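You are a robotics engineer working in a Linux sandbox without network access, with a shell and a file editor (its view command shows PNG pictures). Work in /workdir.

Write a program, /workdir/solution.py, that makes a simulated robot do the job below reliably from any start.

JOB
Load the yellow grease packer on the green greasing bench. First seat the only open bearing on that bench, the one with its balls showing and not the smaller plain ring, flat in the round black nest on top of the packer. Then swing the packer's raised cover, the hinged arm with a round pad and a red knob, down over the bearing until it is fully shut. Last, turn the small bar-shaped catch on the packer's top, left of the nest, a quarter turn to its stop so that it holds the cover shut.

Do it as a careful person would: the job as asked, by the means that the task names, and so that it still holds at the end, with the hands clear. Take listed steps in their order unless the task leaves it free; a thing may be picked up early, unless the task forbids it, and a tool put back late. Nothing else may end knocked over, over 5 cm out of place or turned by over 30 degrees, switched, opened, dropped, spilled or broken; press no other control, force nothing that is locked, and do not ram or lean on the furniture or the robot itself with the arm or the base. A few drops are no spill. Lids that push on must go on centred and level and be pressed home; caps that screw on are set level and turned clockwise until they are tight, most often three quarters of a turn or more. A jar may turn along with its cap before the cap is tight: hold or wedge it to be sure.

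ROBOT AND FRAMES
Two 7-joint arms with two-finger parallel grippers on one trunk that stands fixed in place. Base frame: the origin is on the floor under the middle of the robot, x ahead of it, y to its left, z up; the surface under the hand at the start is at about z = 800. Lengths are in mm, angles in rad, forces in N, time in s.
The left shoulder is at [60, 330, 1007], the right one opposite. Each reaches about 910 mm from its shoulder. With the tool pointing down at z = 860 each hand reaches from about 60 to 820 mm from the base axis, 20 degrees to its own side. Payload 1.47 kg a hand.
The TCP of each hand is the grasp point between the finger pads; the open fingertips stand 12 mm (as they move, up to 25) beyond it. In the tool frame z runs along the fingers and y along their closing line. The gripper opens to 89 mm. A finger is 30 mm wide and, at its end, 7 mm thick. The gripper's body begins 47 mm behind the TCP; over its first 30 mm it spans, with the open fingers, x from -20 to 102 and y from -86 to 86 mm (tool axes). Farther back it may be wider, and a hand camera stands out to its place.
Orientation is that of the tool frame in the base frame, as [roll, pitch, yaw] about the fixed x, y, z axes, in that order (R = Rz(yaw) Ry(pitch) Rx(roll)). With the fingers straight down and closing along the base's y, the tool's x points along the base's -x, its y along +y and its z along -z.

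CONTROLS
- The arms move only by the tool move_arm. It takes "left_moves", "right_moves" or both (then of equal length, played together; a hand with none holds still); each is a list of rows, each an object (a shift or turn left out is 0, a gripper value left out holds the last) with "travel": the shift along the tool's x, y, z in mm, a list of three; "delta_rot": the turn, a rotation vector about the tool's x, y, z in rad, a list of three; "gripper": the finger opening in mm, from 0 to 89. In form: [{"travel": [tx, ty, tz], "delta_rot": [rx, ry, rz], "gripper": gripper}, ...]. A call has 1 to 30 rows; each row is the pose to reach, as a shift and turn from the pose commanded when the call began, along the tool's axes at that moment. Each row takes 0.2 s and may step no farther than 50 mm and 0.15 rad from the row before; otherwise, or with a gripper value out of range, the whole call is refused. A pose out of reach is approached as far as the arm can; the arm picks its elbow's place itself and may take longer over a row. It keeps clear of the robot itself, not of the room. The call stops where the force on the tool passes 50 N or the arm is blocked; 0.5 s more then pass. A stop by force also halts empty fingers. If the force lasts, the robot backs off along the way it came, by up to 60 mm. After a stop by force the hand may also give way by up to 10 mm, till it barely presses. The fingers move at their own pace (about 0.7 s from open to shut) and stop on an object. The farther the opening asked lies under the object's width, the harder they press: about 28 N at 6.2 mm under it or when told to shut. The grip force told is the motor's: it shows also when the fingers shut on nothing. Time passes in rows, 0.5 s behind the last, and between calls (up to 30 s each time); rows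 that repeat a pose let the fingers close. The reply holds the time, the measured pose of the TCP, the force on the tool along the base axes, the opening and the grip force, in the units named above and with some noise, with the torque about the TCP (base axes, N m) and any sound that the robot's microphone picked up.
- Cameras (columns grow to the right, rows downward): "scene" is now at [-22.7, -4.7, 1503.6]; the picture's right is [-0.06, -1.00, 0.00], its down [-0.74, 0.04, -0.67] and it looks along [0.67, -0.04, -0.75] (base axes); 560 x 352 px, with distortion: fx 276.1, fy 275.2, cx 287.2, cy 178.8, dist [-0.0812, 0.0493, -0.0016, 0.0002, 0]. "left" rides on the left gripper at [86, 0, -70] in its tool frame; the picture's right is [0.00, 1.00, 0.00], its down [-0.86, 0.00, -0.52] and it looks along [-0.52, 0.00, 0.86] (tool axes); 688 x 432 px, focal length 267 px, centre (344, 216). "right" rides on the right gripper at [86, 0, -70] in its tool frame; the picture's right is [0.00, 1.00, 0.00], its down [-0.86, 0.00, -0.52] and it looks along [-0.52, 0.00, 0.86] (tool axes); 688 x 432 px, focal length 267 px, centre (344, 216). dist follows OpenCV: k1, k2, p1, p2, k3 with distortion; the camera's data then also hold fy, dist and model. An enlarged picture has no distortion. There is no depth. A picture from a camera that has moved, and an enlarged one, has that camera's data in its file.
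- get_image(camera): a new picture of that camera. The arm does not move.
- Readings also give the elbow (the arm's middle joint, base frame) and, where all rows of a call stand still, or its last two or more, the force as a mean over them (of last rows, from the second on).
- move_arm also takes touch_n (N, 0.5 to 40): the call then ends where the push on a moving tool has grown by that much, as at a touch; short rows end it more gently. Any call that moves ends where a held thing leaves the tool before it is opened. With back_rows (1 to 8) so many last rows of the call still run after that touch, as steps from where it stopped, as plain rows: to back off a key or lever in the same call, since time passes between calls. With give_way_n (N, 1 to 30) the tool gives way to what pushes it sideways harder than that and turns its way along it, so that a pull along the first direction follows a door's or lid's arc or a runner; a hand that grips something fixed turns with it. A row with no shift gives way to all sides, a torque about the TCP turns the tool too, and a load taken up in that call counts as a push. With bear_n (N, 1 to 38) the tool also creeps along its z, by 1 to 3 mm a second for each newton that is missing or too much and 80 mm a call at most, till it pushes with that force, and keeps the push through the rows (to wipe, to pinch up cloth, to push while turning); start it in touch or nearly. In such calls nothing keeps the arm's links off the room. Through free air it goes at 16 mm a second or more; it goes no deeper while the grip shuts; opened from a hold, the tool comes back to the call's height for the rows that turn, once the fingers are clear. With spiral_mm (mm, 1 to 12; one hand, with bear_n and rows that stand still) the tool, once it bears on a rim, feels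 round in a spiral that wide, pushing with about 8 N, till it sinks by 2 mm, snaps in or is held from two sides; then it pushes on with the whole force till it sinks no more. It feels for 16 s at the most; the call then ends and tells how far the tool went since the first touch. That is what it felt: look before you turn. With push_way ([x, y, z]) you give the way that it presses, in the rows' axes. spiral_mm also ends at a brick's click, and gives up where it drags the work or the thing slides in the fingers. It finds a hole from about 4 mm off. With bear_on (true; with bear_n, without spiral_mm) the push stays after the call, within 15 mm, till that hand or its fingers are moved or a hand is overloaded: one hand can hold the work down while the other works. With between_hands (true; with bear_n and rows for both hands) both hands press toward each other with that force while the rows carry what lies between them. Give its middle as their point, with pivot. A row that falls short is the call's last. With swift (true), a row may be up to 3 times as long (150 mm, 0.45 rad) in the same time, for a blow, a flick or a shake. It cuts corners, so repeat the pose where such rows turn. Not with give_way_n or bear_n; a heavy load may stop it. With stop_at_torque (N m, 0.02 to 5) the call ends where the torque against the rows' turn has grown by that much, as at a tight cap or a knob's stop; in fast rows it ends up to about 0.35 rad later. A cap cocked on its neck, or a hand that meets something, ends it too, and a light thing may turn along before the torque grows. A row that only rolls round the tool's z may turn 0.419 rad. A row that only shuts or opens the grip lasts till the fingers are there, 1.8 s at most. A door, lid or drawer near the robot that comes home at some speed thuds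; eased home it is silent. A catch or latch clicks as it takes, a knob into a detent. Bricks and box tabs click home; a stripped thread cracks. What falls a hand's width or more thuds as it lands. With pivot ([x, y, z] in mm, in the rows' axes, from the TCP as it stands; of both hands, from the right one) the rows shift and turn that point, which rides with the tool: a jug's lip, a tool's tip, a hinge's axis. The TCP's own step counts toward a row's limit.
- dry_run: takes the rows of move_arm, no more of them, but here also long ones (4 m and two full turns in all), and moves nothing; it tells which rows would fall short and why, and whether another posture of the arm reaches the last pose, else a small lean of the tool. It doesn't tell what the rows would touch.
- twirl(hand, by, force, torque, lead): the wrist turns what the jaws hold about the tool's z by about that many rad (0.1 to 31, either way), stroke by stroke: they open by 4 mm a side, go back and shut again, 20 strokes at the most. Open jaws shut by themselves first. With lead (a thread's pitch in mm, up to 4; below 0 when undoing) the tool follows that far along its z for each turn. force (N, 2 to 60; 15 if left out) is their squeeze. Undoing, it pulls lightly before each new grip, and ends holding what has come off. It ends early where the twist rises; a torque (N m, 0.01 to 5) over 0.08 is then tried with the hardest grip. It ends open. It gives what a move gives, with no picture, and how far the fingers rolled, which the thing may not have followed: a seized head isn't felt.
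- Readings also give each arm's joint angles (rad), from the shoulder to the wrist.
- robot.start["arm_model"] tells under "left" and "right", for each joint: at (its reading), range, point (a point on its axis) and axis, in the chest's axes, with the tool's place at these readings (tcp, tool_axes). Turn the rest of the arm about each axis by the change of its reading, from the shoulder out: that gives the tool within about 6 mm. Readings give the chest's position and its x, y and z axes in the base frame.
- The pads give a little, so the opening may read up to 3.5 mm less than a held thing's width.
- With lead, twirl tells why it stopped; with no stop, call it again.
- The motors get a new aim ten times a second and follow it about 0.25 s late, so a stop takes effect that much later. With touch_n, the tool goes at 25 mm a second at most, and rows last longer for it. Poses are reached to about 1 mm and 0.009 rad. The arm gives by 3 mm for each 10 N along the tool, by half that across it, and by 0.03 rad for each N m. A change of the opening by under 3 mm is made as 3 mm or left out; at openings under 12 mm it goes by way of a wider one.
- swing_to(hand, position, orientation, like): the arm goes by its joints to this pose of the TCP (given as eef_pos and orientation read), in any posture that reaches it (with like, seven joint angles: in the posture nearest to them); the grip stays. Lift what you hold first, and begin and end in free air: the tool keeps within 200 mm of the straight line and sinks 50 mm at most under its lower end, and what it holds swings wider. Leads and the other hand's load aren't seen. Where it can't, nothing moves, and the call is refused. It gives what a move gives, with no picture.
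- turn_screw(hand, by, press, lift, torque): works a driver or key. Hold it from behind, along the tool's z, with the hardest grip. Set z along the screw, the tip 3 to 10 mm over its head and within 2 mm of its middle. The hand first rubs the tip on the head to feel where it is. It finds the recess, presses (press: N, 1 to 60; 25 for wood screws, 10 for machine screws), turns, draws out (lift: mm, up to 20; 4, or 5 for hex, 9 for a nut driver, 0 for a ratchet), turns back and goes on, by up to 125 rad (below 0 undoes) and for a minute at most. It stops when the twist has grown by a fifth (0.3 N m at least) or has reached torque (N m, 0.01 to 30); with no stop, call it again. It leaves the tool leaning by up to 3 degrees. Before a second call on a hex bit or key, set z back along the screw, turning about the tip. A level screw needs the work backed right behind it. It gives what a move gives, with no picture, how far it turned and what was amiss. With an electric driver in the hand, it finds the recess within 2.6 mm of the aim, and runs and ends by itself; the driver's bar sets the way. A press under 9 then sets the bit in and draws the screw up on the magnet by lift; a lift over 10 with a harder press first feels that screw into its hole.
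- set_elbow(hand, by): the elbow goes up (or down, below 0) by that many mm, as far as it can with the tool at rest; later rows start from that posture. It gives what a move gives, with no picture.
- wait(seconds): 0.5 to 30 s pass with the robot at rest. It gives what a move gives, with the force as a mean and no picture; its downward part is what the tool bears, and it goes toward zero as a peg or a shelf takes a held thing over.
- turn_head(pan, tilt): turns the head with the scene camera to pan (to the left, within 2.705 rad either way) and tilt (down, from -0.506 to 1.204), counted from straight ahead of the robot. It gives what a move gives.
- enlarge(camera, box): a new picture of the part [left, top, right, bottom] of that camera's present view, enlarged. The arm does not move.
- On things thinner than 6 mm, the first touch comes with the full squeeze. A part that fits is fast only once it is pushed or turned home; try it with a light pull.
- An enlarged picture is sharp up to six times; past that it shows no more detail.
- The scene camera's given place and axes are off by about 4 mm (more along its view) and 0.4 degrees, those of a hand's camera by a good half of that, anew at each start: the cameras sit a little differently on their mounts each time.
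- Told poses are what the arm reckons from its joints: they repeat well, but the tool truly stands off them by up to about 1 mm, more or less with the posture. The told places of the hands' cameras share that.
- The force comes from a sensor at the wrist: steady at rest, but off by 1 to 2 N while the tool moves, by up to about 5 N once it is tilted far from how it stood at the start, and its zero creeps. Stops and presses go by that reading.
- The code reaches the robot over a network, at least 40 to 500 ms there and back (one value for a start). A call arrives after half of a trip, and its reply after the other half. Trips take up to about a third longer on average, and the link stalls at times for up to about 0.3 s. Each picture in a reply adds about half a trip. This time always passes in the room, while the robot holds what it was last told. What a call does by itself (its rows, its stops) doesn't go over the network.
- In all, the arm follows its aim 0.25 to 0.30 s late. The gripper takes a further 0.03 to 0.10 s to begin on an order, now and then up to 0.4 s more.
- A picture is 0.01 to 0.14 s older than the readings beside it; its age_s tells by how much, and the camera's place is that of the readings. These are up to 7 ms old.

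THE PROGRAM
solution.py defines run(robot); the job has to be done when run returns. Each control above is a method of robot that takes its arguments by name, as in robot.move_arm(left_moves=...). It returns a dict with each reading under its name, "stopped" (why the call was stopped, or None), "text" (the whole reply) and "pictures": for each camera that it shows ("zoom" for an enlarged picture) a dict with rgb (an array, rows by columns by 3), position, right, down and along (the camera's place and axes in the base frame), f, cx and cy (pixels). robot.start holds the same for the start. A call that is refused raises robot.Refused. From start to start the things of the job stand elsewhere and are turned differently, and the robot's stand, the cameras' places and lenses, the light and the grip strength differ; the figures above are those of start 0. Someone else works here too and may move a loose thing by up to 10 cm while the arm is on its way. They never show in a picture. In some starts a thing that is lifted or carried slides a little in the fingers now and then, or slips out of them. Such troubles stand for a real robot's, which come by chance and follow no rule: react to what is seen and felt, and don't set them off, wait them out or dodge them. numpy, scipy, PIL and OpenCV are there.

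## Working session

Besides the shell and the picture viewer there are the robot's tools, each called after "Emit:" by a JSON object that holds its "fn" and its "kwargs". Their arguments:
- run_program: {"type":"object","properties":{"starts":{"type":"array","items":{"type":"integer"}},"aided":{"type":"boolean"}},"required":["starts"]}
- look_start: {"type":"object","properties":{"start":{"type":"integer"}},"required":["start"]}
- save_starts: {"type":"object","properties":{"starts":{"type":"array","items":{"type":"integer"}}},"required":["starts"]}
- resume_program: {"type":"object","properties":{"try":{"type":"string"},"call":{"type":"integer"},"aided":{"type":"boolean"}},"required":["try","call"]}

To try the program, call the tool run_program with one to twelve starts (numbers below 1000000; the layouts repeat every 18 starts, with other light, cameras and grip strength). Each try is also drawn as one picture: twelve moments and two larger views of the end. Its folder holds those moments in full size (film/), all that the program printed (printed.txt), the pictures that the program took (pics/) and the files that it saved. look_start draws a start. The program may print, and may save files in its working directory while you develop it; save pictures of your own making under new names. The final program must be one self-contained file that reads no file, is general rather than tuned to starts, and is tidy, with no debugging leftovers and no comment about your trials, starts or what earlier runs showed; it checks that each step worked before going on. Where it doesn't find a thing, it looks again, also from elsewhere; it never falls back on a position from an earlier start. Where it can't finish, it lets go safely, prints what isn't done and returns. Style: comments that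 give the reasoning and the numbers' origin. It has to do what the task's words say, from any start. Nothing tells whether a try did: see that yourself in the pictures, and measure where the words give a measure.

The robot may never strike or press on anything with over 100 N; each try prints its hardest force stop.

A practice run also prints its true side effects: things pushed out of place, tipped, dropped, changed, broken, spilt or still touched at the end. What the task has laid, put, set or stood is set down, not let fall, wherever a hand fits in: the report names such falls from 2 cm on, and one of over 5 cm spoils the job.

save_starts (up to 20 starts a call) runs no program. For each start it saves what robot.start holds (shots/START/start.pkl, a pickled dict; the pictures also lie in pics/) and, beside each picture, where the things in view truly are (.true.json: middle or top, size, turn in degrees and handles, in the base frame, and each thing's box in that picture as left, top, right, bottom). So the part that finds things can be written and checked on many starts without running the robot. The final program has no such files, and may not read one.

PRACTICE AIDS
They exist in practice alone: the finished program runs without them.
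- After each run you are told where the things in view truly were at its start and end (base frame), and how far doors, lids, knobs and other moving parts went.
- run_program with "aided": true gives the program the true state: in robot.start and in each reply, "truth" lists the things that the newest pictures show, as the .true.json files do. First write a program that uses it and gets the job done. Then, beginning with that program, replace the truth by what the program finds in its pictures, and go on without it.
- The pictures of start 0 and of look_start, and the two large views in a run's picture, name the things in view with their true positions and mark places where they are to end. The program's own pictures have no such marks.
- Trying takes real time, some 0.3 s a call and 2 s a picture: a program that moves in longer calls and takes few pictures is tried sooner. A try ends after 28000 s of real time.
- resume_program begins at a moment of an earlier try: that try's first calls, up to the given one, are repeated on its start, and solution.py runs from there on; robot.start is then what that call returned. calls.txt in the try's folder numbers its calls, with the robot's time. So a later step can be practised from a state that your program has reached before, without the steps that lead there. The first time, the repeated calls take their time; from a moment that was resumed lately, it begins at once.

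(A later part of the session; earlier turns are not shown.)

Emit:
{"fn": "run_program", "kwargs": {"starts": [20016,20017,20018,20019,20020,20024]}}

```text
start 20016: the program ran to its end; ended at 106 s after 58 calls; force stops 0; side effects: none; picture: runs/039_start20016/film.png
truly, at the start (base frame, mm): open bearing middle [270.0, -2.0, 808.0], turned 67.0 degrees; grease packer nest top [615.0, -25.0, 868.0], turned -90.0 degrees; grease packer clamp middle [741.0, -25.0, 1009.0], turned to 95.0 degrees (shut 0.0, open 95.0); grease packer catch middle [571.0, 28.0, 922.0], turned to 90.0 degrees (shut 0.0, open 90.0); shrink freezer power switch middle [510.0, 240.0, 1000.0], turned to 90.0 degrees (shut 0.0, open 90.0); grease pump lever middle [640.0, -200.0, 1024.0], turned to -0.0 degrees (shut 0.0, open 50.0); inner ring middle [370.0, 0.0, 808.0], turned 78.0 degrees; grease rag middle [360.0, -298.0, 801.0], its own corners [[270.0, -232.0, 801.0], [271.0, -233.0, 803.0], [466.0, -272.0, 802.0], [466.0, -269.0, 801.0]], 53% lying open; steel ball middle [670.0, -400.0, 1028.0], turned 90.0 degrees; shrink freezer door middle [527.0, 460.0, 990.0], turned to 0.0 degrees (shut 0.0, open 115.0); inner ring middle [270.0, -2.0, 808.0], turned to -0.0 degrees (shut 0.0, open 360.0); steel ball middle [670.0, -400.0, 1014.0], turned 90.0 degrees
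truly, at the end (base frame, mm): open bearing middle [615.0, -24.0, 876.0], turned 59.0 degrees; grease packer nest top [615.0, -25.0, 868.0], turned -90.0 degrees; grease packer clamp middle [617.0, -25.0, 902.0], turned to 0.2 degrees (shut 0.0, open 95.0); grease packer catch middle [580.0, 19.0, 922.0], turned to 0.0 degrees (shut 0.0, open 90.0); shrink freezer door middle [527.0, 460.0, 990.0], turned to 0.0 degrees (shut 0.0, open 115.0); shrink freezer power switch middle [510.0, 240.0, 1000.0], turned to 90.0 degrees (shut 0.0, open 90.0); grease rag middle [360.0, -298.0, 801.0], its own corners [[270.0, -232.0, 801.0], [271.0, -233.0, 803.0], [466.0, -272.0, 802.0], [466.0, -269.0, 801.0]], 53% lying open; steel ball middle [670.0, -400.0, 1028.0], turned 90.0 degrees; steel ball middle [670.0, -400.0, 1014.0], turned 90.0 degrees; steel ball middle [670.0, -400.0, 1000.0], turned 90.0 degrees; steel ball middle [670.0, -400.0, 986.0], turned 90.0 degrees; ball dispenser plunger middle [629.0, -400.0, 918.0], slid to -0.0 (shut 0.0, open 23.0)
truly, parts that move: grease packer clamp turns from 0 (shut) to 95 (open) degrees: 95 at the start, 0.2 to 95 on the way, 0.2 at the end; grease packer catch turns from 0 (shut) to 90 (open) degrees: 90 at the start, -0 to 90 on the way, 0 at the end; shrink freezer power switch turns from 0 (shut) to 90 (open) degrees: 90 at the start, 90 to 90 on the way, 90 at the end; grease pump lever turns from 0 (shut) to 50 (open) degrees: -0 at the start, -0 to -0 on the way, -0 at the end; shrink freezer door turns from 0 (shut) to 115 (open) degrees: 0 at the start, 0 to 0 on the way, 0 at the end; inner ring turns from 0 (shut) to 360 (open) degrees: -0 at the start, -0 to -0 on the way, -0 at the end; ball dispenser plunger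 slides from 0 (shut) to 23 (open) mm: -0 at the start, -0 to -0 on the way, -0 at the end; inner ring turns from 0 (shut) to 360 (open) degrees: -0 at the start, -0 to -0 on the way, -0 at the end

start 20017: the program ran to its end; ended at 120 s after 58 calls; force stops 0; side effects: none; picture: runs/039_start20017/film.png
truly, at the start (base frame, mm): open bearing middle [282.0, -45.0, 808.0], turned -159.0 degrees; grease packer nest top [615.0, -25.0, 868.0], turned -90.0 degrees; grease packer clamp middle [741.0, -25.0, 1009.0], turned to 95.0 degrees (shut 0.0, open 95.0); grease packer catch middle [571.0, 28.0, 922.0], turned to 90.0 degrees (shut 0.0, open 90.0); shrink freezer power switch middle [510.0, 240.0, 1000.0], turned to 90.0 degrees (shut 0.0, open 90.0); grease pump lever middle [640.0, -200.0, 1024.0], turned to -0.0 degrees (shut 0.0, open 50.0); inner ring middle [370.0, 197.0, 808.0], turned 78.0 degrees; steel ball middle [670.0, -400.0, 1028.0], turned 90.0 degrees
truly, at the end (base frame, mm): open bearing middle [615.0, -25.0, 876.0], turned -161.0 degrees; grease packer nest top [615.0, -25.0, 868.0], turned -90.0 degrees; grease packer clamp middle [617.0, -25.0, 902.0], turned to 0.2 degrees (shut 0.0, open 95.0); grease packer catch middle [580.0, 19.0, 922.0], turned to 0.0 degrees (shut 0.0, open 90.0); shrink freezer door middle [528.0, 460.0, 990.0], turned to 0.0 degrees (shut 0.0, open 115.0); shrink freezer power switch middle [510.0, 240.0, 1000.0], turned to 90.0 degrees (shut 0.0, open 90.0); grease rag middle [360.0, -298.0, 801.0], its own corners [[270.0, -232.0, 801.0], [271.0, -233.0, 803.0], [466.0, -272.0, 802.0], [466.0, -269.0, 801.0]], 53% lying open; steel ball middle [670.0, -400.0, 1028.0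], turned 90.0 degrees; steel ball middle [670.0, -400.0, 1014.0], turned 90.0 degrees; steel ball middle [670.0, -400.0, 1000.0], turned 90.0 degrees; steel ball middle [670.0, -400.0, 986.0], turned 90.0 degrees; ball dispenser plunger middle [629.0, -400.0, 918.0], slid to -0.0 (shut 0.0, open 23.0); inner ring middle [370.0, 197.0, 808.0], turned 78.0 degrees
truly, parts that move: grease packer clamp turns from 0 (shut) to 95 (open) degrees: 95 at the start, 0.2 to 95 on the way, 0.2 at the end; grease packer catch turns from 0 (shut) to 90 (open) degrees: 90 at the start, -0 to 90 on the way, 0 at the end; shrink freezer power switch turns from 0 (shut) to 90 (open) degrees: 90 at the start, 90 to 90 on the way, 90 at the end; grease pump lever turns from 0 (shut) to 50 (open) degrees: -0 at the start, -0 to -0 on the way, -0 at the end; shrink freezer door turns from 0 (shut) to 115 (open) degrees: 0 at the start, 0 to 0 on the way, 0 at the end; ball dispenser plunger slides from 0 (shut) to 23 (open) mm: -0 at the start, -0 to -0 on the way, -0 at the end; inner ring turns from 0 (shut) to 360 (open) degrees: -0 at the start, -0 to -0 on the way, 0 at the end; inner ring turns from 0 (shut) to 360 (open) degrees: -0 at the start, -0 to -0 on the way, -0 at the end

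start 20018: the program ran to its end; ended at 109 s after 58 calls; force stops 0; side effects: none; picture: runs/039_start20018/film.png
truly, at the start (base frame, mm): open bearing middle [496.0, -32.0, 808.0], turned 176.0 degrees; grease packer nest top [615.0, -25.0, 868.0], turned -90.0 degrees; grease packer clamp middle [741.0, -25.0, 1009.0], turned to 95.0 degrees (shut 0.0, open 95.0); grease packer catch middle [571.0, 28.0, 922.0], turned to 90.0 degrees (shut 0.0, open 90.0); shrink freezer power switch middle [510.0, 240.0, 1000.0], turned to 90.0 degrees (shut 0.0, open 90.0); grease pump lever middle [640.0, -200.0, 1024.0], turned to -0.0 degrees (shut 0.0, open 50.0); inner ring middle [370.0, 71.0, 808.0], turned 78.0 degrees; inner ring middle [496.0, -32.0, 808.0], turned to 0.0 degrees (shut 0.0, open 360.0); grease rag middle [360.0, -298.0, 801.0], its own corners [[270.0, -232.0, 801.0], [271.0, -233.0, 803.0], [466.0, -272.0, 802.0], [466.0, -269.0, 801.0]], 53% lying open; steel ball middle [670.0, -400.0, 1028.0], turned 90.0 degrees; shrink freezer door middle [528.0, 460.0, 990.0], turned to 0.0 degrees (shut 0.0, open 115.0)
truly, at the end (base frame, mm): open bearing middle [614.0, -25.0, 876.0], turned 143.0 degrees; grease packer nest top [615.0, -25.0, 868.0], turned -90.0 degrees; grease packer clamp middle [617.0, -25.0, 902.0], turned to 0.2 degrees (shut 0.0, open 95.0); grease packer catch middle [580.0, 19.0, 922.0], turned to -0.0 degrees (shut 0.0, open 90.0); shrink freezer door middle [528.0, 460.0, 990.0], turned to 0.0 degrees (shut 0.0, open 115.0); shrink freezer power switch middle [510.0, 240.0, 1000.0], turned to 90.0 degrees (shut 0.0, open 90.0); grease rag middle [360.0, -298.0, 801.0], its own corners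 [[270.0, -232.0, 801.0], [271.0, -233.0, 803.0], [466.0, -272.0, 802.0], [466.0, -269.0, 801.0]], 53% lying open; steel ball middle [670.0, -400.0, 1028.0], turned 90.0 degrees; steel ball middle [670.0, -400.0, 1014.0], turned 90.0 degrees; steel ball middle [670.0, -400.0, 1000.0], turned 90.0 degrees; steel ball middle [670.0, -400.0, 986.0], turned 90.0 degrees; ball dispenser plunger middle [629.0, -400.0, 918.0], slid to -0.0 (shut 0.0, open 23.0)
truly, parts that move: grease packer clamp turns from 0 (shut) to 95 (open) degrees: 95 at the start, 0.2 to 95 on the way, 0.2 at the end; grease packer catch turns from 0 (shut) to 90 (open) degrees: 90 at the start, -0 to 90 on the way, -0 at the end; shrink freezer power switch turns from 0 (shut) to 90 (open) degrees: 90 at the start, 90 to 90 on the way, 90 at the end; grease pump lever turns from 0 (shut) to 50 (open) degrees: -0 at the start, -0 to -0 on the way, -0 at the end; inner ring turns from 0 (shut) to 360 (open) degrees: 0 at the start, 0 to 0 on the way, -0 at the end; shrink freezer door turns from 0 (shut) to 115 (open) degrees: 0 at the start, 0 to 0 on the way, 0 at the end; ball dispenser plunger slides from 0 (shut) to 23 (open) mm: -0 at the start, -0 to -0 on the way, -0 at the end; inner ring turns from 0 (shut) to 360 (open) degrees: 0 at the start, 0 to 0 on the way, 0 at the end

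start 20019: the program ran to its end; ended at 101 s after 58 calls; force stops 0; side effects: none; picture: runs/039_start20019/film.png
truly, at the start (base frame, mm): open bearing middle [301.0, -9.0, 808.0], turned 29.0 degrees; grease packer nest top [615.0, -75.0, 868.0], turned -90.0 degrees; grease packer clamp middle [741.0, -75.0, 1009.0], turned to 95.0 degrees (shut 0.0, open 95.0); grease packer catch middle [571.0, -22.0, 922.0], turned to 90.0 degrees (shut 0.0, open 90.0); shrink freezer power switch middle [510.0, 190.0, 1000.0], turned to 90.0 degrees (shut 0.0, open 90.0); shrink freezer door middle [527.0, 410.0, 990.0], turned to 0.0 degrees (shut 0.0, open 115.0); inner ring middle [370.0, 193.0, 808.0], turned 78.0 degrees; inner ring middle [301.0, -9.0, 808.0], turned to 0.0 degrees (shut 0.0, open 360.0)
truly, at the end (base frame, mm): open bearing middle [615.0, -74.0, 876.0], turned 24.0 degrees; grease packer nest top [615.0, -75.0, 868.0], turned -90.0 degrees; grease packer clamp middle [617.0, -75.0, 902.0], turned to 0.2 degrees (shut 0.0, open 95.0); grease packer catch middle [580.0, -31.0, 922.0], turned to -0.0 degrees (shut 0.0, open 90.0); shrink freezer door middle [527.0, 410.0, 990.0], turned to 0.0 degrees (shut 0.0, open 115.0); shrink freezer power switch middle [510.0, 190.0, 1000.0], turned to 90.0 degrees (shut 0.0, open 90.0); grease rag middle [360.0, -348.0, 801.0], its own corners [[270.0, -282.0, 801.0], [271.0, -283.0, 803.0], [466.0, -322.0, 802.0], [466.0, -319.0, 801.0]], 53% lying open; steel ball middle [670.0, -450.0, 1028.0], turned 90.0 degrees; steel ball middle [670.0, -450.0, 1014.0], turned 90.0 degrees; grease pump lever middle [640.0, -250.0, 1024.0], turned to -0.0 degrees (shut 0.0, open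 50.0); steel ball middle [670.0, -450.0, 1000.0], turned 90.0 degrees; steel ball middle [670.0, -450.0, 986.0], turned 90.0 degrees; ball dispenser plunger middle [629.0, -450.0, 918.0], slid to -0.0 (shut 0.0, open 23.0); inner ring middle [370.0, 193.0, 808.0], turned 78.0 degrees
truly, parts that move: grease packer clamp turns from 0 (shut) to 95 (open) degrees: 95 at the start, 0.2 to 95 on the way, 0.2 at the end; grease packer catch turns from 0 (shut) to 90 (open) degrees: 90 at the start, -0 to 90 on the way, -0 at the end; shrink freezer power switch turns from 0 (shut) to 90 (open) degrees: 90 at the start, 90 to 90 on the way, 90 at the end; shrink freezer door turns from 0 (shut) to 115 (open) degrees: 0 at the start, 0 to 0 on the way, 0 at the end; inner ring turns from 0 (shut) to 360 (open) degrees: 0 at the start, -0.3 to 0 on the way, -0.3 at the end; grease pump lever turns from 0 (shut) to 50 (open) degrees: -0 at the start, -0 to -0 on the way, -0 at the end; ball dispenser plunger slides from 0 (shut) to 23 (open) mm: -0 at the start, -0 to -0 on the way, -0 at the end; inner ring turns from 0 (shut) to 360 (open) degrees: 0 at the start, -0.3 to 0 on the way, -0.3 at the end

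start 20020: the program ran to its end; ended at 129 s after 58 calls; force stops 0; side effects: none; picture: runs/039_start20020/film.png
truly, at the start (base frame, mm): open bearing middle [375.0, -160.0, 808.0], turned 163.0 degrees; grease packer nest top [665.0, -25.0, 868.0], turned -90.0 degrees; grease packer clamp middle [791.0, -25.0, 1009.0], turned to 95.0 degrees (shut 0.0, open 95.0); grease packer catch middle [621.0, 28.0, 922.0], turned to 90.0 degrees (shut 0.0, open 90.0); shrink freezer power switch middle [560.0, 240.0, 1000.0], turned to 90.0 degrees (shut 0.0, open 90.0); grease pump lever middle [690.0, -200.0, 1024.0], turned to -0.0 degrees (shut 0.0, open 50.0)
truly, at the end (base frame, mm): open bearing middle [665.0, -26.0, 876.0], turned 159.0 degrees; grease packer nest top [665.0, -25.0, 868.0], turned -90.0 degrees; grease packer clamp middle [667.0, -25.0, 902.0], turned to 0.2 degrees (shut 0.0, open 95.0); grease packer catch middle [630.0, 19.0, 922.0], turned to 0.0 degrees (shut 0.0, open 90.0); shrink freezer door middle [578.0, 460.0, 990.0], turned to 0.0 degrees (shut 0.0, open 115.0); shrink freezer power switch middle [560.0, 240.0, 1000.0], turned to 90.0 degrees (shut 0.0, open 90.0); grease rag middle [410.0, -298.0, 801.0], its own corners [[320.0, -232.0, 801.0], [321.0, -233.0, 803.0], [516.0, -272.0, 802.0], [516.0, -269.0, 801.0]], 53% lying open
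truly, parts that move: grease packer clamp turns from 0 (shut) to 95 (open) degrees: 95 at the start, 0.2 to 95 on the way, 0.2 at the end; grease packer catch turns from 0 (shut) to 90 (open) degrees: 90 at the start, -0 to 90 on the way, 0 at the end; shrink freezer power switch turns from 0 (shut) to 90 (open) degrees: 90 at the start, 90 to 90 on the way, 90 at the end; grease pump lever turns from 0 (shut) to 50 (open) degrees: -0 at the start, -0 to -0 on the way, -0 at the end; shrink freezer door turns from 0 (shut) to 115 (open) degrees: 0 at the start, 0 to 0 on the way, 0 at the end; inner ring turns from 0 (shut) to 360 (open) degrees: 0 at the start, 0 to 0 on the way, -0 at the end; ball dispenser plunger slides from 0 (shut) to 23 (open) mm: -0 at the start, -0 to -0 on the way, -0 at the end; inner ring turns from 0 (shut) to 360 (open) degrees: -0 at the start, -0 to -0 on the way, -0 at the end

start 20024: the program ran to its end; ended at 102 s after 58 calls; force stops 0; side effects: none; picture: runs/039_start20024/film.png
truly, at the start (base frame, mm): open bearing middle [378.0, -21.0, 808.0], turned -80.0 degrees; grease packer nest top [615.0, -25.0, 868.0], turned -90.0 degrees; grease packer clamp middle [741.0, -25.0, 1009.0], turned to 95.0 degrees (shut 0.0, open 95.0); grease packer catch middle [571.0, 28.0, 922.0], turned to 90.0 degrees (shut 0.0, open 90.0); grease pump lever middle [640.0, -200.0, 1024.0], turned to -0.0 degrees (shut 0.0, open 50.0); shrink freezer power switch middle [510.0, 240.0, 1000.0], turned to 90.0 degrees (shut 0.0, open 90.0)
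truly, at the end (base frame, mm): open bearing middle [615.0, -24.0, 876.0], turned -84.0 degrees; grease packer nest top [615.0, -25.0, 868.0], turned -90.0 degrees; grease packer clamp middle [617.0, -25.0, 902.0], turned to 0.2 degrees (shut 0.0, open 95.0); grease packer catch middle [580.0, 19.0, 922.0], turned to 0.0 degrees (shut 0.0, open 90.0); shrink freezer door middle [527.0, 460.0, 990.0], turned to 0.0 degrees (shut 0.0, open 115.0); shrink freezer power switch middle [510.0, 240.0, 1000.0], turned to 90.0 degrees (shut 0.0, open 90.0); grease rag middle [360.0, -298.0, 801.0], its own corners [[270.0, -232.0, 801.0], [271.0, -233.0, 803.0], [466.0, -272.0, 802.0], [466.0, -269.0, 801.0]], 53% lying open; inner ring middle [370.0, 242.0, 808.0], turned 78.0 degrees; steel ball middle [670.0, -400.0, 1028.0], turned 90.0 degrees; steel ball middle [670.0, -400.0, 1014.0], turned 90.0 degrees; steel ball middle [670.0, -400.0, 1000.0], turned 90.0 degrees; steel ball middle [670.0, -400.0, 986.0], turned 90.0 degrees; ball dispenser plunger middle [629.0, -400.0, 918.0], slid to -0.0 (shut 0.0, open 23.0)
truly, parts that move: grease packer clamp turns from 0 (shut) to 95 (open) degrees: 95 at the start, 0.2 to 95 on the way, 0.2 at the end; grease packer catch turns from 0 (shut) to 90 (open) degrees: 90 at the start, 0 to 90 on the way, 0 at the end; grease pump lever turns from 0 (shut) to 50 (open) degrees: -0 at the start, -0 to -0 on the way, -0 at the end; shrink freezer power switch turns from 0 (shut) to 90 (open) degrees: 90 at the start, 90 to 90 on the way, 90 at the end; shrink freezer door turns from 0 (shut) to 115 (open) degrees: 0 at the start, 0 to 0 on the way, 0 at the end; ball dispenser plunger slides from 0 (shut) to 23 (open) mm: -0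 at the start, -0 to -0 on the way, -0 at the end; inner ring turns from 0 (shut) to 360 (open) degrees: 0 at the start, 0 to 0 on the way, -0 at the end; inner ring turns from 0 (shut) to 360 (open) degrees: 0 at the start, 0 to 0 on the way, 0 at the end
```

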